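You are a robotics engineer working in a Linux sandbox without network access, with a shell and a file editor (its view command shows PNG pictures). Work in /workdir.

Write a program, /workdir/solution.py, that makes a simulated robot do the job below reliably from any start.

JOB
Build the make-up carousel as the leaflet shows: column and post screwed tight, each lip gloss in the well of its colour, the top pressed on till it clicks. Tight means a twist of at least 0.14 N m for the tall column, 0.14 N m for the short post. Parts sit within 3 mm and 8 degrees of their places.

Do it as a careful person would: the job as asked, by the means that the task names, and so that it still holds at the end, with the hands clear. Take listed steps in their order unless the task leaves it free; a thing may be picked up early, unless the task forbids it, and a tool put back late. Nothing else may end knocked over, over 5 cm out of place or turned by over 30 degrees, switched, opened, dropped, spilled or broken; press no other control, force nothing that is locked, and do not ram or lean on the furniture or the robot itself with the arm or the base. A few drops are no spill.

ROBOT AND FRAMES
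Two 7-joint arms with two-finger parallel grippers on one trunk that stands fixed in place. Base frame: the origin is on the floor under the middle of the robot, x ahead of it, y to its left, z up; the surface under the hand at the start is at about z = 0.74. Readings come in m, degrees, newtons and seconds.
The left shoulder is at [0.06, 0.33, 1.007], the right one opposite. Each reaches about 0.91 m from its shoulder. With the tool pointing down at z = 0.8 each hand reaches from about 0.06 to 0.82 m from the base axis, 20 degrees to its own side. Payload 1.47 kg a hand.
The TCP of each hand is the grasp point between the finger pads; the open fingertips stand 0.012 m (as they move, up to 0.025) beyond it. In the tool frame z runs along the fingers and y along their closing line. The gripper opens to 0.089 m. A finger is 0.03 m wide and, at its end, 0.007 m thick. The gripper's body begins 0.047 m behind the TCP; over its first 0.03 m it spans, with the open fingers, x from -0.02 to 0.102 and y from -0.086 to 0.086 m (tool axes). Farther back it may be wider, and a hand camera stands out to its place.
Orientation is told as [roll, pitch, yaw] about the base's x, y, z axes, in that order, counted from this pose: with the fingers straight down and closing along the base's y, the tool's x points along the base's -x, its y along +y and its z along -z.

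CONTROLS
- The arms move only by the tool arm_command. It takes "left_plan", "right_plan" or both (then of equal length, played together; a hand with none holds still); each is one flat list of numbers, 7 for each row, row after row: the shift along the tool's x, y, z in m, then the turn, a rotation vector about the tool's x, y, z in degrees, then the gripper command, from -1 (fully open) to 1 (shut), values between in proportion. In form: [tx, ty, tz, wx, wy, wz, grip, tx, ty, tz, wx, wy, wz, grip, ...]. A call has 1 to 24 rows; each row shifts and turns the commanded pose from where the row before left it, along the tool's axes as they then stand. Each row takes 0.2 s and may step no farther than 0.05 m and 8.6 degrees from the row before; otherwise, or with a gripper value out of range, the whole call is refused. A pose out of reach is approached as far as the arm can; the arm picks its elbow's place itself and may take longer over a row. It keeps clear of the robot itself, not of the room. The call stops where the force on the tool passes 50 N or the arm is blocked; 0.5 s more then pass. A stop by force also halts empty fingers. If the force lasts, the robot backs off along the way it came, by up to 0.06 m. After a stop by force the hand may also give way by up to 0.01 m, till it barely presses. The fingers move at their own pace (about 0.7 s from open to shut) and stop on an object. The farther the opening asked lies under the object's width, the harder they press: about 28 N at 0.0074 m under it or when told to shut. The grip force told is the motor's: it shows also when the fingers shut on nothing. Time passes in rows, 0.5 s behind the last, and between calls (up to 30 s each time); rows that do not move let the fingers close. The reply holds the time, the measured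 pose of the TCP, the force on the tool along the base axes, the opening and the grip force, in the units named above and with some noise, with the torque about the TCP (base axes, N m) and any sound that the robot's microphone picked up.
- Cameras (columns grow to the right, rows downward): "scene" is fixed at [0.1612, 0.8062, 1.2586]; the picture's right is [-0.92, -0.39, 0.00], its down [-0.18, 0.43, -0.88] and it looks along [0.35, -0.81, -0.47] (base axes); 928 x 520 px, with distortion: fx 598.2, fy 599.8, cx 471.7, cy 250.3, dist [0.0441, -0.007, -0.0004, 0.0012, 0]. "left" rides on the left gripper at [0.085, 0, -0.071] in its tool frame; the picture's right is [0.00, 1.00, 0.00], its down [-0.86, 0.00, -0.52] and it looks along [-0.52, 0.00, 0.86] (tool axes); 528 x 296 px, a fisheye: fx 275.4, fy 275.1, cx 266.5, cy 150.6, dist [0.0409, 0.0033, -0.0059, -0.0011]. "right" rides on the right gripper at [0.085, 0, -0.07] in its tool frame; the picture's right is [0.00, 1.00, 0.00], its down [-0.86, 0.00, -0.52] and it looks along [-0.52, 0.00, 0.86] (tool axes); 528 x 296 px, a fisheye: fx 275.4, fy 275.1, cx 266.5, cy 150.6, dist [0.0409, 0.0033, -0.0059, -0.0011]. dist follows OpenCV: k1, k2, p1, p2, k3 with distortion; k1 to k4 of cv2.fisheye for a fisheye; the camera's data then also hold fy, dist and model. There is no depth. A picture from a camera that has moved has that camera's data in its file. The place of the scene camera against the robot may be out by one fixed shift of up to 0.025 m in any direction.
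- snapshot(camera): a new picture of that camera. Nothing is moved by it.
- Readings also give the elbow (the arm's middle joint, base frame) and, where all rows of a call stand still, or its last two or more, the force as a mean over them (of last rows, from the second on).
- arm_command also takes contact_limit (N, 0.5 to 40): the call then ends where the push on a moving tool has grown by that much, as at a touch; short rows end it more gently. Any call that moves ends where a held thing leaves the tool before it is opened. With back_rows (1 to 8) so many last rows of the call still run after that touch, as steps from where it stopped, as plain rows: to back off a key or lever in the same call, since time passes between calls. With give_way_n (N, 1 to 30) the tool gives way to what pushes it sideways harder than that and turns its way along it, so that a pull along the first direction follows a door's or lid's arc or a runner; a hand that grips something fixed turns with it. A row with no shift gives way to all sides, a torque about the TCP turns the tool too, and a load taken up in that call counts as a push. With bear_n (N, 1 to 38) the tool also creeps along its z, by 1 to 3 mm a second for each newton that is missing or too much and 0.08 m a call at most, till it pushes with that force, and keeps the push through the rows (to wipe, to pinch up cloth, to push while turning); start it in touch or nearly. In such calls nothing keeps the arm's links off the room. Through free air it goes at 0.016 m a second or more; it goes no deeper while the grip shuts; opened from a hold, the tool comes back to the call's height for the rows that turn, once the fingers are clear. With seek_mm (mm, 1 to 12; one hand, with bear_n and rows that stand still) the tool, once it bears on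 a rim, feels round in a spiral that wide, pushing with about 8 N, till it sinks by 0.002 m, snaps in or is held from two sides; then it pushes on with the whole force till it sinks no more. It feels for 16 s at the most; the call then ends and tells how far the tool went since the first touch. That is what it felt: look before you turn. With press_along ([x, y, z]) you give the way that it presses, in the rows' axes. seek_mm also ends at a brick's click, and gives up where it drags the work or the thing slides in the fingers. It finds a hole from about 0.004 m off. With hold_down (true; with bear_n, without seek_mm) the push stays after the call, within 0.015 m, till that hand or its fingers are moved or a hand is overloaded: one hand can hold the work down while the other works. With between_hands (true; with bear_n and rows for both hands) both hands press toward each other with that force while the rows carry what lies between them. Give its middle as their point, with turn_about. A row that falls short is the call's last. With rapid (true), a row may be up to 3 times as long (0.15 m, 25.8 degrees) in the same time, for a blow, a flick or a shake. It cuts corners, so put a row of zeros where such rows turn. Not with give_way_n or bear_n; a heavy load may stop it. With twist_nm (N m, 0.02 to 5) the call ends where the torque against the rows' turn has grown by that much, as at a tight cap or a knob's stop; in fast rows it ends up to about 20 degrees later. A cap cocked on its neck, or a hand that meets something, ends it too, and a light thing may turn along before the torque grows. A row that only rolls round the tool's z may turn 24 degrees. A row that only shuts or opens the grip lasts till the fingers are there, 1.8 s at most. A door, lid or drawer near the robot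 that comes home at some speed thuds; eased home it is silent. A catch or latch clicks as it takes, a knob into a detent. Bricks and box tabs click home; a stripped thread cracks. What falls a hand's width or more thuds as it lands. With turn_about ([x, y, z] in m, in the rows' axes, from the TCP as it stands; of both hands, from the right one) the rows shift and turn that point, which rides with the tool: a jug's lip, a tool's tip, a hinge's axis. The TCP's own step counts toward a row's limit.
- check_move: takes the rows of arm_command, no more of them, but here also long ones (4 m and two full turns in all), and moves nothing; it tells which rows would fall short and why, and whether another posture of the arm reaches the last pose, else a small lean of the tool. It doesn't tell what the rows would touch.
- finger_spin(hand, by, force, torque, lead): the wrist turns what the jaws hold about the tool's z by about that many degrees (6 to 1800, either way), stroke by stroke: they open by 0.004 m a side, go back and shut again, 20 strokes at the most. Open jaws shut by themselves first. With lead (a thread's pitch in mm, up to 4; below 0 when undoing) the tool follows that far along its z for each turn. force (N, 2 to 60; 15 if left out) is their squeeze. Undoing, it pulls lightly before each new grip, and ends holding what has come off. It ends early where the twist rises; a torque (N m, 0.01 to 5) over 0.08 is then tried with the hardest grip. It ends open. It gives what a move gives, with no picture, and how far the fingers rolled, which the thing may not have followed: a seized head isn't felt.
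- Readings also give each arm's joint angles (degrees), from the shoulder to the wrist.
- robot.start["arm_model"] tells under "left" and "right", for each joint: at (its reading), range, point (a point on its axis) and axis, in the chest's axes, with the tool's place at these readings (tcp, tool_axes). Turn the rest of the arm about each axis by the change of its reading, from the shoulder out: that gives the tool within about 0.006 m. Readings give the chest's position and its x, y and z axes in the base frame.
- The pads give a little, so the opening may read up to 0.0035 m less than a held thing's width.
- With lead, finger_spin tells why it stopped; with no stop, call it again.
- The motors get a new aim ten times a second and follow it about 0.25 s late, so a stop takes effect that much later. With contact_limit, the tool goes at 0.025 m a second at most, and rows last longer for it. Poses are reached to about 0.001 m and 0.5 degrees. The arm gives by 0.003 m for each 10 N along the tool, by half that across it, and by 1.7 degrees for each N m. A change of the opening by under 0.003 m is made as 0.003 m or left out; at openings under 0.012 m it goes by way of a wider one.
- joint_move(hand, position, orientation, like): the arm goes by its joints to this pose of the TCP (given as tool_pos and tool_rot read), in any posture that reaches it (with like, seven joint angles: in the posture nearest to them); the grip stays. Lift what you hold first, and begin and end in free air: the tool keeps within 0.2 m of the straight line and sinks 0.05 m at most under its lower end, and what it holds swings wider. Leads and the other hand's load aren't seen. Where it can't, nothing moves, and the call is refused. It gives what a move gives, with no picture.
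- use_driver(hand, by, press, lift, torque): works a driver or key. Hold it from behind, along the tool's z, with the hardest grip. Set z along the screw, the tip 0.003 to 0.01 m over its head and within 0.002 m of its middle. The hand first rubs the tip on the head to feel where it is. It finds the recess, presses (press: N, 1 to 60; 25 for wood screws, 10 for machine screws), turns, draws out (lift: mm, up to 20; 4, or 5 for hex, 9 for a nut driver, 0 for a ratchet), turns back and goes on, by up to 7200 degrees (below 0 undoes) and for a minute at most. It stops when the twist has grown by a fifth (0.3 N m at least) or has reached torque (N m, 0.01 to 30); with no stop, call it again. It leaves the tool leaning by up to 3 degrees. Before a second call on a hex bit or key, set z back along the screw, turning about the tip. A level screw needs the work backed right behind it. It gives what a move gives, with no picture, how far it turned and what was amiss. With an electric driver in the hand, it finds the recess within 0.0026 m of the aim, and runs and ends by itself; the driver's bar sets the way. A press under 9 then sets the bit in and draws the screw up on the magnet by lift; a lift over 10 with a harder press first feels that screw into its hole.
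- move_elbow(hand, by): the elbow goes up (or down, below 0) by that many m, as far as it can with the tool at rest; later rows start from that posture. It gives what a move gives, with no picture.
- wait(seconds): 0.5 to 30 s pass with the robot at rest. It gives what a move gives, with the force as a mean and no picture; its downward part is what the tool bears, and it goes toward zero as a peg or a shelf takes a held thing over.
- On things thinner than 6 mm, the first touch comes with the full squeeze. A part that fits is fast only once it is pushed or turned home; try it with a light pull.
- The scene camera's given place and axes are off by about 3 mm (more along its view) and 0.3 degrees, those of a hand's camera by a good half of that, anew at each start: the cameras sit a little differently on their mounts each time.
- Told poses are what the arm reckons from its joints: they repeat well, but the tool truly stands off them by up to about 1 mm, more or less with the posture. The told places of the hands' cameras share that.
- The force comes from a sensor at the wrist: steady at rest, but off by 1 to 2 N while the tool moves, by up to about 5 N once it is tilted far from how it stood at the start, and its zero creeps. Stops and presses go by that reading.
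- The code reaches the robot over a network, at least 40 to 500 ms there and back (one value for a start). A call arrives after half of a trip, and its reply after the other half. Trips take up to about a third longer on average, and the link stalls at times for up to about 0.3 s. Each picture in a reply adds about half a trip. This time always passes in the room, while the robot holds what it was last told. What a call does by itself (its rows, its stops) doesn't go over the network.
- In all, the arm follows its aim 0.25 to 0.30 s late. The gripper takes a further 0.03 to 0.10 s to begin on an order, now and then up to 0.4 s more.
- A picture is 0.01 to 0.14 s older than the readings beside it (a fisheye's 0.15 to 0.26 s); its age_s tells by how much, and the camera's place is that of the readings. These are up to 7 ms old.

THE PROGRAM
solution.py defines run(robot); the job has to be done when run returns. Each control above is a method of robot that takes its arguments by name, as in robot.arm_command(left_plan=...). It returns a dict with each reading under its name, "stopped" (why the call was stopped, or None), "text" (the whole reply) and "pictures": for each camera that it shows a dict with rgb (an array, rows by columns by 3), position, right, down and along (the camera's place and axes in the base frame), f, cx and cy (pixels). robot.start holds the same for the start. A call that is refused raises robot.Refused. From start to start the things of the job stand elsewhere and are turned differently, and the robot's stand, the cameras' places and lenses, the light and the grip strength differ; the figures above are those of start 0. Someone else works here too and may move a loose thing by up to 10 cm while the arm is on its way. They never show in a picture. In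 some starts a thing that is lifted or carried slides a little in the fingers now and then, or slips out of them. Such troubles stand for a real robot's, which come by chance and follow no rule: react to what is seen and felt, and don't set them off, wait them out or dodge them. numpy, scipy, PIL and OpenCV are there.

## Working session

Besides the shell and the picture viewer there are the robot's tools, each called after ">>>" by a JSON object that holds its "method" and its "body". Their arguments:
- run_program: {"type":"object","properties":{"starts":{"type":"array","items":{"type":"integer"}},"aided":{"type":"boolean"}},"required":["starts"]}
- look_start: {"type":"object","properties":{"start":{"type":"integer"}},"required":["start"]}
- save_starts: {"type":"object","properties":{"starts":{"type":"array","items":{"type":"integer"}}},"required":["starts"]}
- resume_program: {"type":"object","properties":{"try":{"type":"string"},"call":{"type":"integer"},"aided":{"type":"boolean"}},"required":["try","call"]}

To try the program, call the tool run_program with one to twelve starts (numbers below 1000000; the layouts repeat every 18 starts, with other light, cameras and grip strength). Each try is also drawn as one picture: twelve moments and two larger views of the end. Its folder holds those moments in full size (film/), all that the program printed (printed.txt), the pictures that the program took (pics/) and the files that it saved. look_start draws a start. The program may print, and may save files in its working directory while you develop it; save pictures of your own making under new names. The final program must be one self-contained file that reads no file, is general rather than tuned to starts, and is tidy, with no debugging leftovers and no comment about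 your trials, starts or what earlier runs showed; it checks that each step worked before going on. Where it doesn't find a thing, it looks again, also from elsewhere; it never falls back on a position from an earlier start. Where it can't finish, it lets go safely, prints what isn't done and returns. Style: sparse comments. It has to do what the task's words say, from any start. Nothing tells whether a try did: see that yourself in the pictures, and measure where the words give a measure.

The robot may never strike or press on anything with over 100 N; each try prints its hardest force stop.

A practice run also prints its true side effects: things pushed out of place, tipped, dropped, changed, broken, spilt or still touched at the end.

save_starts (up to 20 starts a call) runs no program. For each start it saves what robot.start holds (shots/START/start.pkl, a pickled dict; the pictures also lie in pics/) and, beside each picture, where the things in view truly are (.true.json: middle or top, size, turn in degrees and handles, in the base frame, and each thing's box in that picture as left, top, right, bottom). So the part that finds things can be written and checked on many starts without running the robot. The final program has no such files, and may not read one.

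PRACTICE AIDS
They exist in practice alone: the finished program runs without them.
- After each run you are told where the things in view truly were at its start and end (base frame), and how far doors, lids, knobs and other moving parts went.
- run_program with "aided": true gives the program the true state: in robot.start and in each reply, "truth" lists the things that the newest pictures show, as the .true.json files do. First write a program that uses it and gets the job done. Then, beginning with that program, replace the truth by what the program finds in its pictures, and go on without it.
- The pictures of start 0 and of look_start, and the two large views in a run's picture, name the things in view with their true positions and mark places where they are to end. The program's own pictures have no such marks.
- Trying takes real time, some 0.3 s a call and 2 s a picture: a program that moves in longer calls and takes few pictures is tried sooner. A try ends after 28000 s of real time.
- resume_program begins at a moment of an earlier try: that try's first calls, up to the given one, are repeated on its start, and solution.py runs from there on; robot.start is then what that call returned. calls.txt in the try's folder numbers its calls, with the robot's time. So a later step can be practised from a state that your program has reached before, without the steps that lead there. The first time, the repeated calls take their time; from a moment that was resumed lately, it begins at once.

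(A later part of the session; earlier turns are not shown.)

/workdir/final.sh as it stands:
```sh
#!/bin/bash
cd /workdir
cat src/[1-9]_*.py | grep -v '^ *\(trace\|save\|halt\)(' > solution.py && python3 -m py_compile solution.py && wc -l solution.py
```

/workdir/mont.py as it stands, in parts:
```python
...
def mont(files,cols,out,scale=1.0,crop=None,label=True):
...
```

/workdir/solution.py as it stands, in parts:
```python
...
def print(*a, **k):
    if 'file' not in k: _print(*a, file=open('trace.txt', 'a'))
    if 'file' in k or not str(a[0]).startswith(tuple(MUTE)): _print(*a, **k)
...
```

```bash
cd /workdir && sed -n 31,40p runs/055_start116/trace.txt | cut -c1-300; grep -n "left the tool" runs/055_start116/log.txt | cut -c1-60; sed -n 88,97p runs/055_start116/log.txt | cut -c1-260; ls runs/055_start116/*.png | head -60
```

```text
23 took left 0.0548 [-0.4 -0.1 -0.2] [497.9 325.6 772.9 161.    0.2 -31.6]
24 down True [ 0.1 -0.3  0.5  0.2  0.1 -0.1] [-0.9  0.2  0.2] [ 519.1  171.5  743.7   90.     0.  -120. ]
25 unwind right [  1.6  -6.3  -9.9 102.   -1.   84.1 -53. ]
26 sight divider 0.90 [-0.5 -0.3 -0.  -0.  -0.  -0.9]
27 took right 0.0544 [ 0.4 -0.3 -0.5] [ 480.   194.8  765.3 -179.8  -52.   -30.9]
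28 gauge divider 0.94 0.4 true [ 0.2 -0.4  0.6] 0.0544
29 sight large deck 0.68 [-0.  -0.5 -0.  -0.   0.   1.2]
30 slip 0.0429 0.0544 stopped in row 7 (right hand): the held thing left the tool; the commanded pose is now the measured one [ 554.7 -107.6  841.7  179.9   38.   -81.3]
Trying again: the divider slipped out of the fingers.
SAVED trouble30 + 438
101:438 arm_command {'right_plan': 9, 'contact_limit': 6} 10
425 snapshot {'camera': 'right'}
426 arm_command {'right_plan': 11} 998.9 [0.479, 0.194, 0.8249] [-0.2, 52.0, 149.8] [0.6, -0.4, -0.6] [0.0, 0.02, -0.02] 0.0888 [75.3, 56.5, -14.8, 68.1, -42.4, 69.7, 116.5]
427 snapshot {'camera': 'right'}
428 arm_command {'right_plan': 3} 1000.5 [0.478, 0.1947, 0.8248] [-0.2, 51.9, 149.1] [0.5, -0.5, -0.5] [0.04, 0.03, 0.0] 0.0659 [75.3, 57.1, -14.8, 67.0, -41.9, 70.6, 116.6]
429 arm_command {'right_plan': 13, 'contact_limit': 5} 1003.8 [0.4799, 0.1948, 0.7651] [-0.2, 52.0, 149.1] [0.5, -0.3, -0.8] [-0.01, 0.0, -0.01] 0.0659 [74.7, 64.0, -14.8, 64.3, -41.8, 67.7, 119.7]
430 arm_command {'right_plan': 1} 1004.8 [0.48, 0.1948, 0.7653] [-0.2, 52.0, 149.1] [0.4, -0.3, -0.5] [0.01, -0.02, 0.01] 0.0544 [74.7, 64.0, -14.8, 64.3, -41.8, 67.7, 119.7]
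431 arm_command {'right_plan': 5} 1006.5 [0.4801, 0.1952, 0.7853] [-0.2, 51.9, 149.1] [0.6, -0.5, -0.8] [0.01, 0.01, -0.01] 0.0544 [74.9, 61.7, -14.9, 65.3, -41.8, 68.6, 118.6]
432 arm_command {'right_plan': 3} 1007.7 [0.4803, 0.1944, 0.8262] [-0.2, 51.9, 149.2] [0.6, -0.6, -0.9] [0.01, 0.0, 0.01] 0.0544 [75.3, 57.2, -15.1, 66.7, -41.7, 70.5, 116.2]
433 arm_command {'right_plan': 13} 1011.0 [0.5254, 0.0085, 0.8832] [-18.7, -5.3, 118.1] [0.8, -0.9, 0.8] [0.12, 0.16, 0.05] 0.0544 [34.9, 14.6, 0.7, 120.1, 5.5, 26.1, 93.9]
434 arm_command {'right_plan': 15} 1014.7 [0.5543, -0.108, 0.859] [0.1, -38.0, 97.6] [0.8, -1.1, 1.4] [-0.01, 0.08, 0.04] 0.0544 [11.8, 21.3, -0.2, 113.1, 49.1, 54.5, 61.1]
runs/055_start116/film.png
runs/055_start116/o002_sight.png
runs/055_start116/o007_sight.png
runs/055_start116/o008_sight.png
runs/055_start116/o010_sight.png
runs/055_start116/o012_sight.png
runs/055_start116/o013_sight.png
runs/055_start116/o015_sight.png
runs/055_start116/o018_sight.png
runs/055_start116/o019_sight.png
runs/055_start116/o022_sight.png
runs/055_start116/o026_sight.png
runs/055_start116/o028_gauge.png
runs/055_start116/o029_sight.png
runs/055_start116/o031_sight.png
runs/055_start116/o034_sight.png
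runs/055_start116/o036_sight.png
runs/055_start116/o039_sight.png
runs/055_start116/o042_sight.png
runs/055_start116/o045_sight.png
runs/055_start116/o046_sight.png
runs/055_start116/o048_sight.png
```

```bash
cd /workdir && sed -n 97,103p runs/055_start116/log.txt | cut -c1-400; cat dev.py | sed -n 1,80p
```

```text
434 arm_command {'right_plan': 15} 1014.7 [0.5543, -0.108, 0.859] [0.1, -38.0, 97.6] [0.8, -1.1, 1.4] [-0.01, 0.08, 0.04] 0.0544 [11.8, 21.3, -0.2, 113.1, 49.1, 54.5, 61.1]
435 snapshot {'camera': 'right'}
436 arm_command {'right_plan': 1} 1016.0 [0.5544, -0.1081, 0.8591] [0.1, -38.0, 97.6] [0.5, -1.2, 1.5] [0.0, 0.04, 0.01] 0.0544 [11.8, 21.3, -0.2, 113.1, 49.1, 54.5, 61.1]
437 arm_command {'right_plan': 1} 1016.9 [0.5549, -0.107, 0.8591] [0.1, -38.0, 98.7] [1.0, -1.2, 1.5] [-0.01, 0.11, 0.06] 0.0544 [11.7, 21.8, -0.2, 112.3, 48.5, 55.3, 60.8]
438 arm_command {'right_plan': 9, 'contact_limit': 6} 1018.6 [0.5547, -0.1076, 0.8417] [0.1, -38.0, 98.7] [0.5, -1.1, 1.3] [0.01, 0.04, 0.02] 0.0429 [11.6, 23.7, 0.1, 112.6, 49.6, 53.8, 59.0] stopped in row 7 (right hand): the held thing left the tool; the commanded pose is now the measured one
439 arm_command {'right_plan': 15} 1022.3 [0.5537, -0.1015, 0.8586] [-24.5, -15.1, 158.9] [1.2, -1.1, 1.1] [0.09, 0.17, 0.06] 0.0888 [11.5, 20.2, 4.6, 113.0, 36.4, 49.2, 15.3]
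440 arm_command {'right_plan': 15} 1026.0 [0.553, -0.093, 0.9299] [-9.0, 11.5, -120.2] [1.1, -1.2, 0.3] [0.16, 0.16, 0.03] 0.0888 [9.8, 14.5, 11.8, 107.0, 13.5, 56.2, -46.8]


# ---- dev only
import re, pickle, os, sys, time
np.set_printoptions(precision=1, suppress=True, linewidth=200)
Job.done = property(lambda self: len(STEPS) - len(self.pending()))
class Spy:
    def __init__(self, robot, n=0):
        self.r, self.n, self.start, self.Refused = robot, n, dict(robot.start), robot.Refused
        if len(self.start.get('pictures', {})) < 3:
            self.start['pictures'] = {h: self.snapshot(camera=h)['pictures'][h] for h in ('left', 'right')}
    def __getattr__(self, name):
        f = getattr(self.r, name)
        def g(**k):
            self.n += 1
            o = f(**k)
            if o.get('truth'): TRUTH[:] = o['truth']['things'] if isinstance(o['truth'], dict) else o['truth']
            with open('log.txt', 'a') as fl:
                opt = {a: (len(b)//7 if 'plan' in a else b) for a, b in k.items()}
                h = k.get('hand', 'left' if 'left_plan' in k else 'right')
                extra = [l for l in o['text'].split('\n') if not re.match(r'(left|right)_|chest|time|(left|right) joints allow', l)]
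                print(self.n, name, opt, *([o['time']] + [o[f'{h}_{x}'] for x in ('tool_pos', 'tool_rot', 'wrist_force', 'ft_torque', 'opening', 'joint angles')] + extra if 'time' in o and name != 'snapshot' else extra if name == 'check_move' else []), file=fl)
            return o
        return g
def overlay(v, parts, name, k=2):
    im = np.clip(v.balanced(.1)*290, 0, 255).astype(np.uint8)[:, :, ::-1]; im = cv2.resize(im, None, fx=k, fy=k, interpolation=cv2.INTER_CUBIC)
    m = cv2.resize(v.clear, None, fx=k, fy=k, interpolation=0); im[cv2.morphologyEx(m, cv2.MORPH_GRADIENT, np.ones((2, 2), np.uint8)) > 0] = (255, 0, 0)
    for shape, T in parts:
        for x, y in (v.outline(shape, T)[1]+.5)*k-.5: cv2.circle(im, (int(x*8), int(y*8)), 4, (0, 255, 0), -1, cv2.LINE_AA, 3)
    cv2.imwrite(name+'.png', im)
def vec(T): return np.r_[T[:3, 3]*1e3, Rotation.from_matrix(T[:3, :3]).as_euler('xyz', degrees=True)]
def dif(a, b): d = difference(a, b); return np.r_[d[:3]*1e3, np.degrees(d[3:])]
def save(job, name):
    st = dict(parts=[{**vars(p), 'shape': None, 'on': job.parts.index(p.on) if p.on else None} for p in job.parts], table=vars(job.table),
              arms=[dict(eye=vars(a.eye), grip=a.grip, aim=a.aim, hold=a.hold, width=a.width, held=job.parts.index(a.held) if a.held else None) for a in job.arms], site=job.site, doubted=[job.parts.index(p) for p in job.doubted])
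    pickle.dump(st, open(f'state_{name}.pkl', 'wb')); print('SAVED', name, '+', job.robot.n)
def load(job, path):
    st = pickle.load(open('/workdir/runs/'+path, 'rb'))
    job.parts = [Part(d['kind'], d['T']) for d in st['parts']]
    for p, d in zip(job.parts, st['parts']):
        vars(p).update(d); p.shape = small_deck(p.wells) if p.wells else SHAPES[p.kind]
        p.on = None if d['on'] is None else job.parts[d['on']]
    job.site = st.get('site', job.one('foot').T[:2, 3]); job.doubted = [job.parts[i] for i in st.get('doubted', [])]
    job.table = Table.__new__(Table); vars(job.table).update(st['table'])
    for a, d in zip(job.arms, st['arms']):
        vars(a.eye).update(d['eye']); a.grip, a.aim, a.hold = d['grip'], d['aim'], d['hold']
        a.width = d.get('width', 0)
        assert not hasattr(job.robot, 'r') or norm((a.aim - a.tool)[:3, 3]) < .004, 'replay differs'
        a.held = None if d['held'] is None else job.parts[d['held']]
TRACE, TRUTH, HALTS = [0], [], [99]
QUIET = ['took', 'gauge', 'sight', 'try', 'home', 'down', 'cal', 'site', 'thread', 'spin', 'press']
def trace(tag, view, shape, T, text):
    TRACE[0] += 1
    if view is not None: overlay(view, [(shape, T)], f'o{TRACE[0]:03d}_{tag}')
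    print(TRACE[0], tag, text, file=open('trace.txt', 'a'))
_print, MUTE = print, ['SAVED', 'DROP']
def print(*a, **k):
    if 'file' not in k: _print(*a, file=open('trace.txt', 'a'))
    if 'file' in k or not str(a[0]).startswith(tuple(MUTE)): _print(*a, **k)
class Halt(Exception): pass
def halt(job):
    save(job, f'trouble{TRACE[0]}')
    HALTS[0] -= 1
    if HALTS[0] < 0: raise Halt
def true_hold(arm):
    if not TRUTH: return ''
    m = apply(arm.tool @ arm.hold, [0, 0, arm.held.shape.height / 2])
    t = min(TRUTH, key=lambda t: norm(np.array(t['centre']) - m))
    d = (np.array(t['centre']) - m) @ arm.tool[:3, :3] * 1e3
    return f"true {d}" if norm(d) < 30 else ''
def probe(b, arm, goal, z0, z1, offsets, limit=2, step=.0006):
    for dx, dy in offsets:
        g = goal @ pose(dx*MM, dy*MM)
        arm.line(moved(g, z=z0), .005); pre = (inv(goal) @ arm.tool)[:3, 3]*1e3
        ok = arm.line(moved(g, z=z1), step, contact_limit=limit)
        print((dx, dy), 'pre', pre[:2], 'IN ' if ok else 'HIT', (inv(goal) @ arm.tool)[:2, 3]*1e3, 'z%.1f' % dif(goal, arm.tool)[2], 'F', arm.force)
        arm.line(moved(arm.aim, z=z0-(arm.aim-goal)[2, 3]), .005)
def inhand(b, arm, tag):
    v = arm.look(); p = arm.held
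    T, sh = fit(p.shape, arm.tool @ arm.hold, [v], (3, .5, 3, .3, 8, 1), frame=arm.tool, reaches=(8, 6, 4, 3, 2, 1.5))
```

View /workdir/runs/055_start116/o029_sight.png

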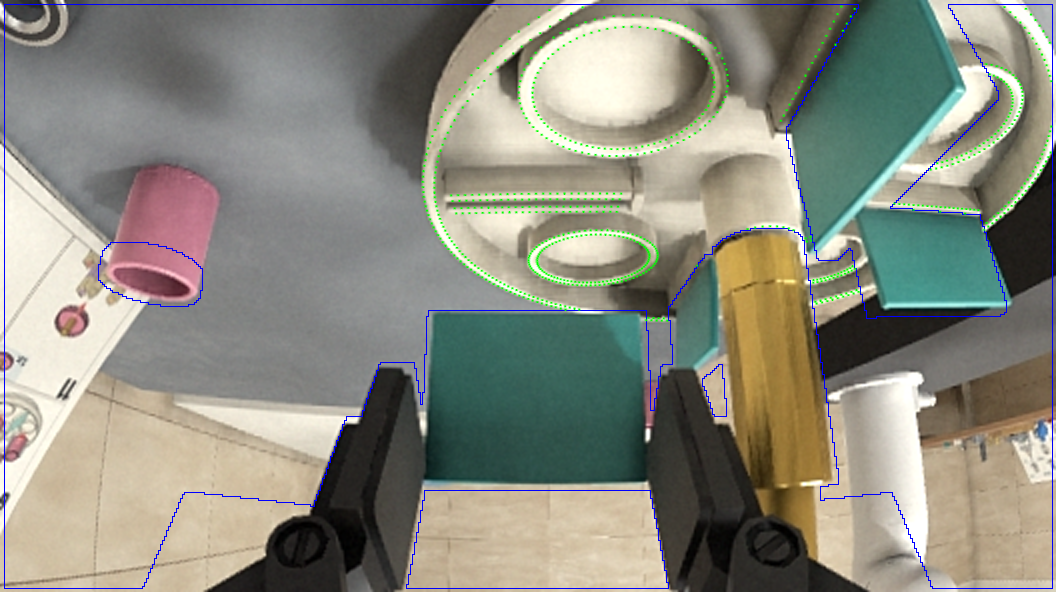

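```bash
cd /workdir && ./final.sh && cp solution.py final_056.py && rm -rf src_056 && cp -r src src_056 && (python3 -m pyflakes solution.py 2>&1 | head); grep -n "trace\|halt(\|save(\|vec(\|dif(\|open(\|truth" solution.py; awk 'length>130' solution.py | wc -l; grep -n "^ *#" solution.py; sed -n 1,140p solution.py; free -m
```

```text
1646 solution.py
python3.13: No module named pyflakes
40:    T[:3, :3] = Rotation.from_rotvec(v[3:]).as_matrix()
674:            new_turn = Rotation.from_rotvec(random.normal(0, 0.4 * size, (count, 3))) * turn
682:            T = twist(np.r_[place[k], turn[k].as_rotvec()]) @ pose(*-middle)
787:    return np.r_[b[:3, 3] - a[:3, 3], Rotation.from_matrix(b[:3, :3] @ a[:3, :3].T).as_rotvec()]
846:        yaw = bearing(-Rotation.from_rotvec(-tilt_of(T)).apply(T[:3, 0]))
858:            rows += [*step[:3, 3], *Rotation.from_matrix(step[:3, :3]).as_rotvec(degrees=True), self.grip]
1
19:# ---------------------------------------------------------------- geometry
81:# ---------------------------------------------------------------- the parts
83:# Each channel is a mix of red, green and blue that is high on a face of that colour.
86:# Ranges of hue, saturation and value.
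201:# ---------------------------------------------------------------- the hand
232:# ---------------------------------------------------------------- pictures
424:# ---------------------------------------------------------------- finding things on the table
432:# The least score at which a part counts as seen.
768:# ---------------------------------------------------------------- the arms
926:# ---------------------------------------------------------------- looking and moving about
1153:# ---------------------------------------------------------------- picking up and setting down
1155:# In mm: the width between the jaws, and how far from the base the fingertips take a standing and a lying part.
1159:# How far the TCP stands to the camera's side of a part, which keeps the wrist off the column.
1404:        # A fallen divider is too thin to be stood up; it goes to its slot held by its edges.
1416:# ---------------------------------------------------------------- the job
1418:# The leaflet's steps: a part, what it goes on, and in mm the height of its seat there and how far
1419:# over the seat it first meets something and its close fit begins.
1425:# How far each kind has to be from the carousel's axis, and the trouble of moving it away.
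"""Builds the make-up carousel with two arms, guided by the hand cameras and by touch."""
import contextlib
import copy
import functools
import itertools
import re

import cv2
import numpy as np
from scipy import ndimage
from scipy.spatial.transform import Rotation

MM = 0.001
TABLE = 0.74
UP = np.array([0.0, 0.0, 1.0])
DOWN = np.diag([-1.0, 1.0, -1.0])


# ---------------------------------------------------------------- geometry

def pose(x=0.0, y=0.0, z=0.0, roll=0.0, pitch=0.0, yaw=0.0):
    T = np.eye(4)
    T[:3, :3] = Rotation.from_euler("xyz", [roll, pitch, yaw], degrees=True).as_matrix()
    T[:3, 3] = x, y, z
    return T


def moved(T, x=0.0, y=0.0, z=0.0):
    return pose(x, y, z) @ T


def turned(T, yaw):
    out = pose(yaw=yaw) @ T
    out[:3, 3] = T[:3, 3]
    return out


def twist(v):
    T = pose(*v[:3])
    T[:3, :3] = Rotation.from_rotvec(v[3:]).as_matrix()
    return T


def apply(T, points):
    return np.asarray(points) @ T[:3, :3].T + T[:3, 3]


def inv(T):
    return np.linalg.inv(T)


def norm(v):
    return np.linalg.norm(v, axis=-1)


def wrap(angle, period=360.0):
    return (angle + period / 2) % period - period / 2


def bearing(v):
    return np.degrees(np.arctan2(v[1], v[0]))


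def between(a, b):
    return np.degrees(np.arccos(np.clip(a @ b / (norm(a) * norm(b)), -1, 1)))


def ring_of(r, n=40):
    a = np.arange(n) * 2 * np.pi / n
    return r * np.stack([np.cos(a), np.sin(a)], 1)


def box_of(hx, hy):
    return np.array([[hx, hy], [-hx, hy], [-hx, -hy], [hx, -hy]], float)


def placed(outline, radius, yaw):
    return (outline + [radius, 0]) @ pose(yaw=yaw)[:2, :2].T


# ---------------------------------------------------------------- the parts

# Each channel is a mix of red, green and blue that is high on a face of that colour.
CHANNELS = {"light": (.33, .34, .33), "brass": (.6, .4, -1), "pink": (.8, -1, .2), "teal": (-1, .6, .4),
            "red": (1, -.5, -.5), "orange": (1, 0, -1), "brown": (1.4, -.4, -1), "purple": (.3, -1, .7)}
# Ranges of hue, saturation and value.
COLOURS = {"purple": (-115, -70, .28, 1, .1, 2), "pink": (-48, -10, .2, 1, .08, 2), "red": (-9, 9, .42, 1, .12, 2),
           "brown": (9, 27, .25, .62, .1, .45), "orange": (19, 31, .6, 1, .26, 2), "brass": (31, 56, .42, 1, .12, 2),
           "teal": (-200, -160, .3, 1, .1, 2)}
GLOSSES = ("red", "orange", "brown", "purple")


class Shape:
    """Prisms and the edges that a camera can see of them, in mm over the middle of the base."""

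    def __init__(self, period=None):
        self.period = period
        self.solids, self.hulls, self.edges = [], [], np.zeros((0, 14))

    def edge(self, a, b, left, right, colour, solid=-1):
        a, b = np.array(a) * MM, np.array(b) * MM
        n = max(1, round(norm(b - a) / 0.002))
        points = a + np.outer((np.arange(n) + 0.5) / n, b - a)
        rest = np.r_[(b - a) / norm(b - a), left, right, list(CHANNELS).index(colour), solid]
        self.edges = np.r_[self.edges, np.c_[points, np.tile(rest, (n, 1))]]

    def rim(self, outline, z, hole=False):
        """The border of a light face that looks up."""
        outline = outline[::-1] if hole else outline
        for a, b in zip(outline, np.roll(outline, -1, 0)):
            self.edge([*a, z], [*b, z], UP, 0 * UP, "light")
        return self

    def solid(self, outline, z0, z1, colour=None):
        corners = np.array([[*p, z] for z in (z0, z1) for p in outline]) * MM
        self.solids.append(corners)
        if colour:
            ahead = np.roll(outline, -1, 0)
            sides = np.c_[(ahead - outline)[:, ::-1] * [1, -1], np.zeros(len(outline))]
            for a, b, side, before in zip(outline, ahead, sides, np.roll(sides, 1, 0)):
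                self.edge([*a, z1], [*b, z1], UP, side, colour, len(self.hulls))
                self.edge([*a, z0], [*b, z0], side, -UP, colour, len(self.hulls))
                self.edge([*a, z0], [*a, z1], before, side, colour, len(self.hulls))
            self.hulls.append((corners, colour))
        return self

    def rods(self, colour, *steps):
        for r, z0, z1 in steps:
            self.solid(ring_of(r, 24 if r < 15 else 48), z0, z1, colour)
        return self

    @property
    def corners(self):
        return np.vstack(self.solids)

    def points(self):
        """Points all over the surface."""
        rims = [np.linspace(a, b, 6) for corners in self.solids for a, b in zip(*np.split(corners, 2))]
        return np.vstack([np.vstack(rims) * [k, k, 1] for k in (1, 0.7, 0.4)])
               total        used        free      shared  buff/cache   available
Mem:            3984         396        3442          13         397        3588
Swap:              0           0           0
```

>>> {"method": "run_program", "body": {"starts": [200,201,202,203,204,205]}}

```text
start 200: the program ran to its end; ended at 1612 s after 698 calls; force stops 0; side effects: none; picture: runs/056_start200/film.png
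truly, at the start (base frame, m): carousel foot middle [0.556, -0.084, 0.773], turned -88.0 degrees; bearing ring middle [0.579, -0.253, 0.744], turned 134.0 degrees; bearing ring middle [0.389, -0.128, 0.744], turned 19.0 degrees; divider middle [0.428, 0.28, 0.768], turned -90.0 degrees; brush pot middle [0.74, -0.105, 0.763], turned 73.0 degrees; divider middle [0.461, 0.28, 0.768], turned -90.0 degrees; brush pot middle [0.396, -0.036, 0.763], turned 23.0 degrees; divider middle [0.5, 0.28, 0.768], turned -90.0 degrees; brush pot middle [0.711, 0.214, 0.763], turned -178.0 degrees; divider middle [0.536, 0.28, 0.768], turned -90.0 degrees; brush pot middle [0.603, 0.391, 0.763], turned 6.0 degrees; lip gloss middle [0.588, -0.428, 0.771], turned 133.0 degrees; lip gloss middle [0.635, 0.024, 0.771], turned 16.0 degrees; lip gloss middle [0.761, -0.231, 0.771], turned -118.0 degrees; lip gloss middle [0.682, -0.063, 0.771], turned 43.0 degrees; large deck middle [0.48, 0.12, 0.754], turned -80.0 degrees
truly, at the end (base frame, m): carousel foot middle [0.526, -0.07, 0.773], turned -142.0 degrees; bearing ring middle [0.527, -0.07, 0.865], turned 158.0 degrees; divider middle [0.487, -0.121, 0.791], turned -126.0 degrees; brush pot middle [0.588, -0.061, 0.792], turned -67.0 degrees; divider middle [0.566, -0.019, 0.791], turned 54.0 degrees; brush pot middle [0.536, -0.132, 0.792], turned 150.0 degrees; divider middle [0.58, -0.107, 0.791], turned -36.0 degrees; brush pot middle [0.465, -0.08, 0.792], turned -51.0 degrees; divider middle [0.476, -0.031, 0.791], turned -36.0 degrees; brush pot middle [0.516, -0.009, 0.792], turned 30.0 degrees; lip gloss middle [0.554, -0.105, 0.904], turned 128.0 degrees; lip gloss middle [0.562, -0.043, 0.904], turned 38.0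 degrees; lip gloss middle [0.499, -0.035, 0.904], turned -141.0 degrees; lip gloss middle [0.492, -0.098, 0.904], turned 38.0 degrees; large deck middle [0.526, -0.07, 0.779], turned -126.0 degrees; small deck middle [0.527, -0.07, 0.883], turned -52.0 degrees
Trying again: the small deck isn't where it should be.
The carousel is built.

start 201: the program ran to its end; ended at 1812 s after 699 calls; force stops 0; side effects: none; picture: runs/056_start201/film.png
truly, at the start (base frame, m): carousel foot middle [0.61, 0.05, 0.773], turned -90.0 degrees; bearing ring middle [0.495, 0.047, 0.744], turned 176.0 degrees; bearing ring middle [0.761, 0.199, 0.744], turned -70.0 degrees; divider middle [0.478, 0.43, 0.768], turned -90.0 degrees; brush pot middle [0.503, 0.107, 0.763], turned 96.0 degrees; divider middle [0.511, 0.43, 0.768], turned -90.0 degrees; brush pot middle [0.731, 0.341, 0.763], turned -144.0 degrees; divider middle [0.55, 0.43, 0.768], turned -90.0 degrees; brush pot middle [0.743, 0.089, 0.763], turned 137.0 degrees; divider middle [0.586, 0.43, 0.768], turned -90.0 degrees; brush pot middle [0.65, 0.433, 0.763], turned 160.0 degrees; lip gloss middle [0.691, 0.177, 0.771], turned 144.0 degrees; lip gloss middle [0.422, 0.047, 0.771], turned 25.0 degrees; lip gloss middle [0.788, 0.015, 0.771], turned 134.0 degrees; lip gloss middle [0.691, -0.081, 0.771], turned 26.0 degrees; large deck middle [0.526, 0.268, 0.754], turned -79.0 degrees
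truly, at the end (base frame, m): carousel foot middle [0.471, -0.108, 0.773], turned -72.0 degrees; divider middle [0.438, -0.052, 0.791], turned 122.0 degrees; brush pot middle [0.411, -0.094, 0.792], turned -22.0 degrees; divider middle [0.503, -0.163, 0.791], turned 122.0 degrees; brush pot middle [0.531, -0.122, 0.792], turned -67.0 degrees; divider middle [0.526, -0.075, 0.791], turned 32.0 degrees; brush pot middle [0.456, -0.168, 0.792], turned -86.0 degrees; divider middle [0.418, -0.143, 0.791], turned -148.0 degrees; brush pot middle [0.484, -0.047, 0.792], turned 164.0 degrees; lip gloss middle [0.472, -0.063, 0.904], turned -2.0 degrees; lip gloss middle [0.427, -0.107, 0.904], turned -2.0 degrees; lip gloss middle [0.469, -0.152, 0.904], turned 178.0 degrees; lip gloss middle [0.515, -0.109, 0.904], turned -3.0 degrees; large deck middle [0.471, -0.108, 0.779], turned -148.0 degrees; small deck middle [0.471, -0.107, 0.883], turned 88.0 degrees; tall column middle [0.471, -0.108, 0.852], turned -70.0 degrees
Trying again: the ring isn't where it should be.
The carousel is built.

start 202: the program ran to its end; ended at 1773 s after 795 calls; force stops 0; side effects: none; picture: runs/056_start202/film.png
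truly, at the start (base frame, m): carousel foot middle [0.591, -0.047, 0.773], turned -78.0 degrees; bearing ring middle [0.452, -0.117, 0.744], turned -25.0 degrees; bearing ring middle [0.776, -0.138, 0.744], turned -67.0 degrees; divider middle [0.478, 0.33, 0.768], turned -90.0 degrees; brush pot middle [0.756, 0.015, 0.763], turned -24.0 degrees; divider middle [0.511, 0.33, 0.768], turned -90.0 degrees; brush pot middle [0.761, 0.098, 0.763], turned 149.0 degrees; divider middle [0.55, 0.33, 0.768], turned -90.0 degrees; brush pot middle [0.558, 0.447, 0.763], turned 85.0 degrees; divider middle [0.586, 0.33, 0.768], turned -90.0 degrees; brush pot middle [0.755, 0.289, 0.763], turned -46.0 degrees; lip gloss middle [0.8, -0.249, 0.771], turned 30.0 degrees; lip gloss middle [0.693, -0.312, 0.771], turned 93.0 degrees; lip gloss middle [0.715, -0.254, 0.771], turned -10.0 degrees; lip gloss middle [0.68, 0.106, 0.771], turned 147.0 degrees; large deck middle [0.532, 0.156, 0.754], turned -93.0 degrees
truly, at the end (base frame, m): carousel foot middle [0.56, -0.028, 0.773], turned -114.0 degrees; divider middle [0.509, -0.069, 0.791], turned -140.0 degrees; brush pot middle [0.622, -0.033, 0.792], turned 121.0 degrees; divider middle [0.52, 0.021, 0.791], turned -50.0 degrees; brush pot middle [0.564, 0.034, 0.792], turned 20.0 degrees; divider middle [0.61, 0.012, 0.791], turned 40.0 degrees; brush pot middle [0.555, -0.09, 0.792], turned 36.0 degrees; divider middle [0.6, -0.079, 0.791], turned 130.0 degrees; brush pot middle [0.499, -0.023, 0.792], turned -95.0 degrees; lip gloss middle [0.595, -0.001, 0.904], turned 38.0 degrees; lip gloss middle [0.533, 0.007, 0.904], turned 129.0 degrees; lip gloss middle [0.525, -0.055, 0.904], turned 38.0 degrees; lip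 gloss middle [0.587, -0.062, 0.904], turned 128.0 degrees; large deck middle [0.56, -0.028, 0.779], turned -140.0 degrees; small deck middle [0.56, -0.028, 0.883], turned 38.0 degrees; tall column middle [0.56, -0.028, 0.852], turned -59.0 degrees
Trying again: the divider didn't go home.
Trying again: the divider slipped out of the fingers.
Trying again: the divider isn't where it should be.
Trying again: the top slipped out of the fingers.
The carousel is built.

start 203: the program ran to its end; ended at 1594 s after 730 calls; force stops 0; side effects: none; picture: runs/056_start203/film.png
truly, at the start (base frame, m): carousel foot middle [0.561, -0.16, 0.773], turned -93.0 degrees; bearing ring middle [0.661, -0.346, 0.744], turned 131.0 degrees; bearing ring middle [0.753, -0.319, 0.744], turned 146.0 degrees; divider middle [0.477, 0.23, 0.768], turned -90.0 degrees; brush pot middle [0.676, 0.031, 0.763], turned 42.0 degrees; divider middle [0.511, 0.23, 0.768], turned -90.0 degrees; brush pot middle [0.584, 0.367, 0.763], turned -1.0 degrees; divider middle [0.549, 0.23, 0.768], turned -90.0 degrees; brush pot middle [0.691, -0.07, 0.763], turned 156.0 degrees; divider middle [0.585, 0.23, 0.768], turned -90.0 degrees; brush pot middle [0.697, 0.202, 0.763], turned 66.0 degrees; lip gloss middle [0.767, -0.186, 0.771], turned 76.0 degrees; lip gloss middle [0.702, -0.516, 0.771], turned -104.0 degrees; lip gloss middle [0.71, -0.231, 0.771], turned 42.0 degrees; lip gloss middle [0.68, -0.407, 0.771], turned 100.0 degrees; large deck middle [0.535, 0.058, 0.754], turned -89.0 degrees
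truly, at the end (base frame, m): carousel foot middle [0.468, -0.115, 0.773], turned -66.0 degrees; divider middle [0.434, -0.059, 0.791], turned 119.0 degrees; brush pot middle [0.484, -0.055, 0.792], turned -108.0 degrees; divider middle [0.497, -0.171, 0.791], turned 119.0 degrees; brush pot middle [0.45, -0.174, 0.792], turned -47.0 degrees; divider middle [0.525, -0.085, 0.791], turned 29.0 degrees; brush pot middle [0.527, -0.132, 0.792], turned 19.0 degrees; divider middle [0.412, -0.148, 0.791], turned -151.0 degrees; brush pot middle [0.408, -0.098, 0.792], turned -54.0 degrees; lip gloss middle [0.501, -0.086, 0.904], turned 131.0 degrees; lip gloss middle [0.439, -0.082, 0.904], turned -49.0 degrees; lip gloss middle [0.435, -0.144, 0.904], turned -49.0 degrees; lip gloss middle [0.497, -0.148, 0.904], turned 131.0 degrees; large deck middle [0.467, -0.115, 0.779], turned -61.0 degrees; small deck middle [0.468, -0.115, 0.883], turned 41.0 degrees; tall column middle [0.468, -0.115, 0.852], turned -60.0 degrees
Trying again: the ring isn't where it should be.
The carousel is built.

start 204: the program ran to its end; ended at 2154 s after 957 calls; force stops 0; side effects: none; picture: runs/056_start204/film.png
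truly, at the start (base frame, m): carousel foot middle [0.552, -0.011, 0.773], turned -90.0 degrees; bearing ring middle [0.651, -0.154, 0.744], turned -24.0 degrees; bearing ring middle [0.387, 0.031, 0.744], turned 54.0 degrees; divider middle [0.428, 0.38, 0.768], turned -90.0 degrees; brush pot middle [0.653, 0.484, 0.763], turned -12.0 degrees; divider middle [0.461, 0.38, 0.768], turned -90.0 degrees; brush pot middle [0.741, 0.371, 0.763], turned -126.0 degrees; divider middle [0.5, 0.38, 0.768], turned -90.0 degrees; brush pot middle [0.733, 0.006, 0.763], turned 162.0 degrees; divider middle [0.536, 0.38, 0.768], turned -90.0 degrees; brush pot middle [0.69, 0.184, 0.763], turned -42.0 degrees; lip gloss middle [0.555, -0.389, 0.771], turned 20.0 degrees; lip gloss middle [0.444, -0.021, 0.771], turned 97.0 degrees; lip gloss middle [0.441, -0.384, 0.771], turned -107.0 degrees; lip gloss middle [0.419, -0.066, 0.771], turned 93.0 degrees; large deck middle [0.49, 0.222, 0.754], turned 93.0 degrees
truly, at the end (base frame, m): carousel foot middle [0.575, -0.001, 0.773], turned -119.0 degrees; divider middle [0.541, -0.055, 0.791], turned -121.0 degrees; brush pot middle [0.515, -0.016, 0.792], turned -118.0 degrees; divider middle [0.52, 0.034, 0.791], turned -31.0 degrees; brush pot middle [0.559, 0.059, 0.792], turned 69.0 degrees; brush pot middle [0.59, -0.061, 0.792], turned -79.0 degrees; divider middle [0.631, -0.032, 0.791], turned -31.0 degrees; brush pot middle [0.635, 0.015, 0.792], turned -57.0 degrees; lip gloss middle [0.556, 0.038, 0.904], turned 116.0 degrees; lip gloss middle [0.536, -0.02, 0.904], turned 116.0 degrees; lip gloss middle [0.595, -0.041, 0.904], turned -155.0 degrees; lip gloss middle [0.615, 0.018, 0.904], turned 26.0 degrees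; large deck middle [0.575, -0.001, 0.779], turned 59.0 degrees; small deck middle [0.575, -0.001, 0.883], turned 116.0 degrees; tall column middle [0.575, -0.001, 0.852], turned -57.0 degrees; short post middle [0.575, -0.001, 0.931], turned -21.0 degrees
Trying again: the divider didn't go home.
Trying again: the divider isn't where it should be.
Trying again: the divider slipped out of the fingers.
Trying again: the pot slipped out of the fingers.
Trying again: the pot slipped out of the fingers.
Trying again: the pot isn't where it should be.
Trying again: the pot has moved.
Trying again: the ring slipped out of the fingers.
The carousel is built.

start 205: the program ran to its end; ended at 1901 s after 750 calls; force stops 0; side effects: none; picture: runs/056_start205/film.png
truly, at the start (base frame, m): carousel foot middle [0.61, -0.1, 0.773], turned -90.0 degrees; bearing ring middle [0.681, 0.156, 0.744], turned -128.0 degrees; bearing ring middle [0.736, -0.128, 0.744], turned 102.0 degrees; divider middle [0.478, 0.28, 0.768], turned -90.0 degrees; brush pot middle [0.714, 0.062, 0.763], turned 109.0 degrees; divider middle [0.511, 0.28, 0.768], turned -90.0 degrees; brush pot middle [0.8, 0.161, 0.763], turned 156.0 degrees; divider middle [0.55, 0.28, 0.768], turned -90.0 degrees; brush pot middle [0.743, -0.013, 0.763], turned -59.0 degrees; divider middle [0.586, 0.28, 0.768], turned -90.0 degrees; brush pot middle [0.482, 0.351, 0.763], turned -124.0 degrees; lip gloss middle [0.767, -0.33, 0.771], turned 98.0 degrees; lip gloss middle [0.735, -0.521, 0.771], turned -173.0 degrees; lip gloss middle [0.7, -0.54, 0.771], turned 97.0 degrees; lip gloss middle [0.667, -0.214, 0.771], turned -93.0 degrees; large deck middle [0.496, 0.112, 0.754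], turned -154.0 degrees
truly, at the end (base frame, m): carousel foot middle [0.491, -0.086, 0.773], turned -69.0 degrees; bearing ring middle [0.491, -0.086, 0.865], turned -168.0 degrees; divider middle [0.483, -0.022, 0.791], turned -82.0 degrees; brush pot middle [0.441, -0.05, 0.792], turned 86.0 degrees; divider middle [0.555, -0.075, 0.791], turned 8.0 degrees; brush pot middle [0.454, -0.136, 0.792], turned -91.0 degrees; divider middle [0.502, -0.15, 0.791], turned -82.0 degrees; brush pot middle [0.54, -0.123, 0.792], turned 9.0 degrees; divider middle [0.428, -0.098, 0.791], turned -172.0 degrees; brush pot middle [0.528, -0.036, 0.792], turned -100.0 degrees; lip gloss middle [0.484, -0.13, 0.904], turned 171.0 degrees; lip gloss middle [0.534, -0.094, 0.904], turned 171.0 degrees; lip gloss middle [0.497, -0.043, 0.904], turned 171.0 degrees; lip gloss middle [0.447, -0.08, 0.904], turned -99.0 degrees; large deck middle [0.491, -0.086, 0.779], turned -172.0 degrees; small deck middle [0.491, -0.086, 0.883], turned -99.0 degrees
Trying again: the large deck has slid in the fingers.
Trying again: the large deck has slid in the fingers.
Trying again: the ring isn't where it should be.
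Trying again: the purple lip gloss slipped out of the fingers.
The carousel is built.
```

```bash
cd /workdir && cmp solution.py final_056.py; ls runs/056_start200 runs/056_start200/film; ls runs/056_start200/pics | tail -4; cat mont.py; python3 -c "
from PIL import Image
import glob
for f in sorted(glob.glob('runs/056_start200/film/*'))[-3:]+['runs/056_start200/film.png']:
    if f.endswith('png') or f.endswith('jpg'): print(f, Image.open(f).size)"
```

```text
runs/056_start200:
calls.txt
film
film.png
pics
printed.txt
solution.py

runs/056_start200/film:
00_0s.png
01_44s.png
02_96s.png
03_156s.png
04_222s.png
05_312s.png
06_552s.png
07_762s.png
08_991s.png
09_1159s.png
10_1397s.png
11_1612s.png
712_right.json
712_right.png
720_right.json
720_right.png
import sys,cv2,numpy as np
def mont(files,cols,out,scale=1.0,crop=None,label=True):
    ims=[]
    for f in files:
        im=cv2.imread(f) if isinstance(f,str) else f
        if crop: im=im[crop[1]:crop[3],crop[0]:crop[2]]
        im=cv2.resize(im,None,fx=scale,fy=scale,interpolation=cv2.INTER_AREA if scale<1 else cv2.INTER_CUBIC)
        if label and isinstance(f,str): cv2.putText(im,f[-32:],(3,14),0,0.45,(0,255,255),1)
        ims.append(im)
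    h=max(i.shape[0] for i in ims);w=max(i.shape[1] for i in ims)
    rows=(len(ims)+cols-1)//cols
    M=np.zeros((rows*h,cols*w,3),np.uint8)
    for k,i in enumerate(ims): M[k//cols*h:k//cols*h+i.shape[0],k%cols*w:k%cols*w+i.shape[1]]=i
    cv2.imwrite(out,M)
runs/056_start200/film/09_1159s.png (640, 400)
runs/056_start200/film/10_1397s.png (640, 400)
runs/056_start200/film/11_1612s.png (640, 400)
runs/056_start200/film.png (1280, 1000)
```

View /workdir/runs/056_start204/film.png

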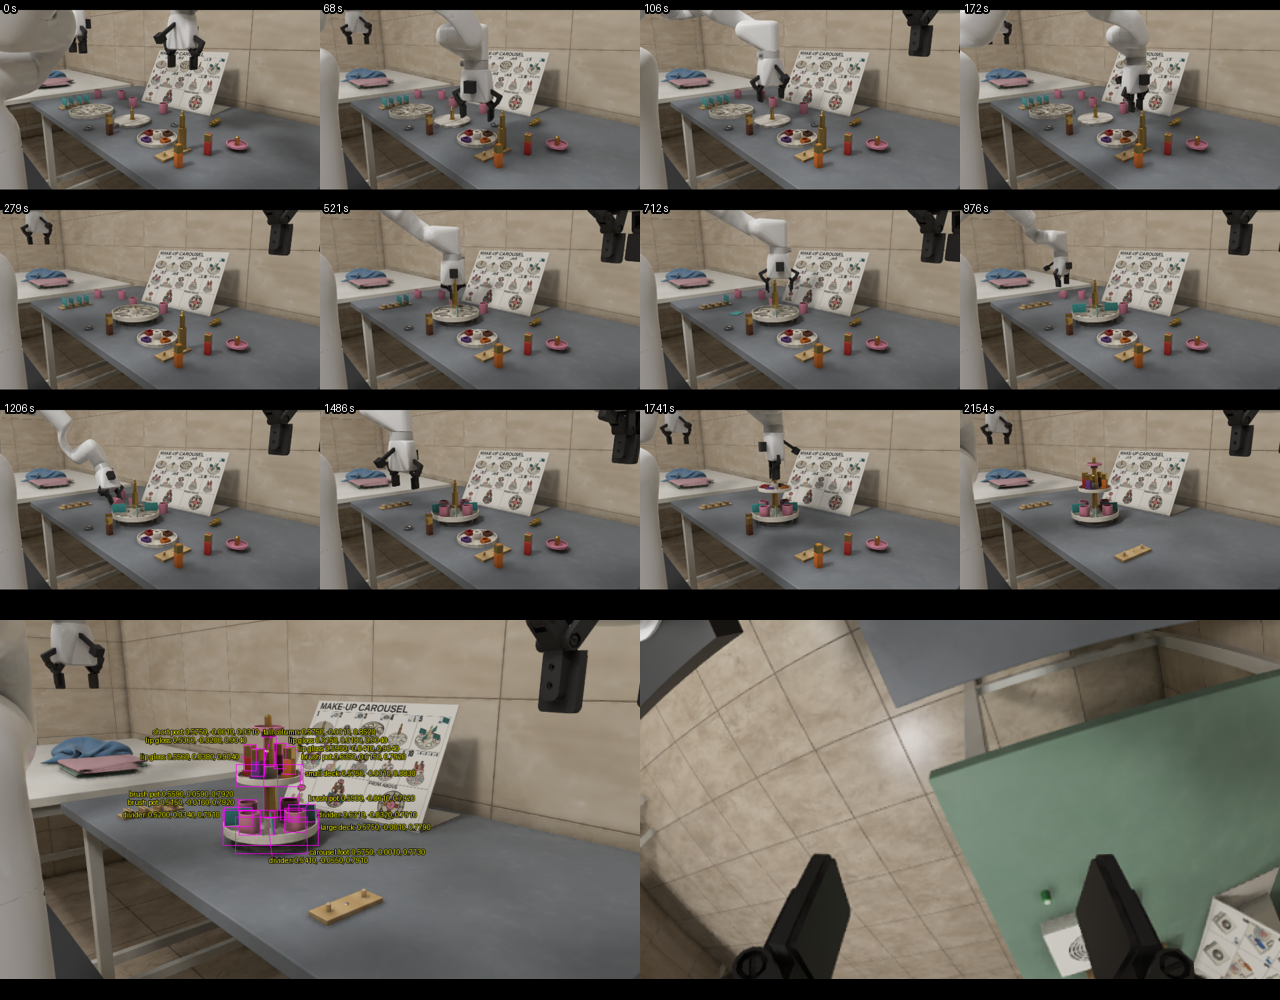

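```bash
cd /workdir && cat > endview.py <<'EOF'
import sys,glob
from mont import mont
runs=sys.argv[2:]
fs=[]
for r in runs:
    p=sorted(glob.glob(f'runs/{r}/pics/*.png'),key=lambda f:int(f.split('/')[-1].split('_')[0]))
    fs+=[p[-6],p[-5],p[-1]]
mont(fs,3,sys.argv[1]+'_hand.png',1.0)
mont([sorted(glob.glob(f'runs/{r}/film/*.png'))[-1] for r in runs],3,sys.argv[1]+'_end.png',1.6,(120,70,440,330))
EOF
python3 endview.py v/e056 056_start200 056_start201 056_start202 056_start203 056_start204 056_start205; head -5 runs/056_start202/calls.txt; tail -22 runs/056_start202/calls.txt | cut -c1-200
```

```text
1 1.5 s arm_command
2 5.0 s joint_move
3 6.1 s arm_command
4 8.3 s joint_move
5 14.4 s arm_command
774 1739.0 s arm_command
775 1739.1 s snapshot
776 1740.2 s arm_command
777 1741.1 s arm_command
778 1743.4 s arm_command
779 1744.3 s arm_command
780 1745.4 s arm_command
781 1749.3 s arm_command
782 1750.6 s arm_command
783 1751.9 s arm_command
784 1753.2 s arm_command
785 1754.5 s arm_command
786 1755.8 s arm_command
787 1757.1 s arm_command
788 1758.6 s arm_command
789 1760.2 s arm_command
790 1761.9 s arm_command
791 1762.8 s arm_command
792 1764.5 s arm_command
793 1766.0 s arm_command
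794 1769.4 s arm_command
795 1773.1 s arm_command
```

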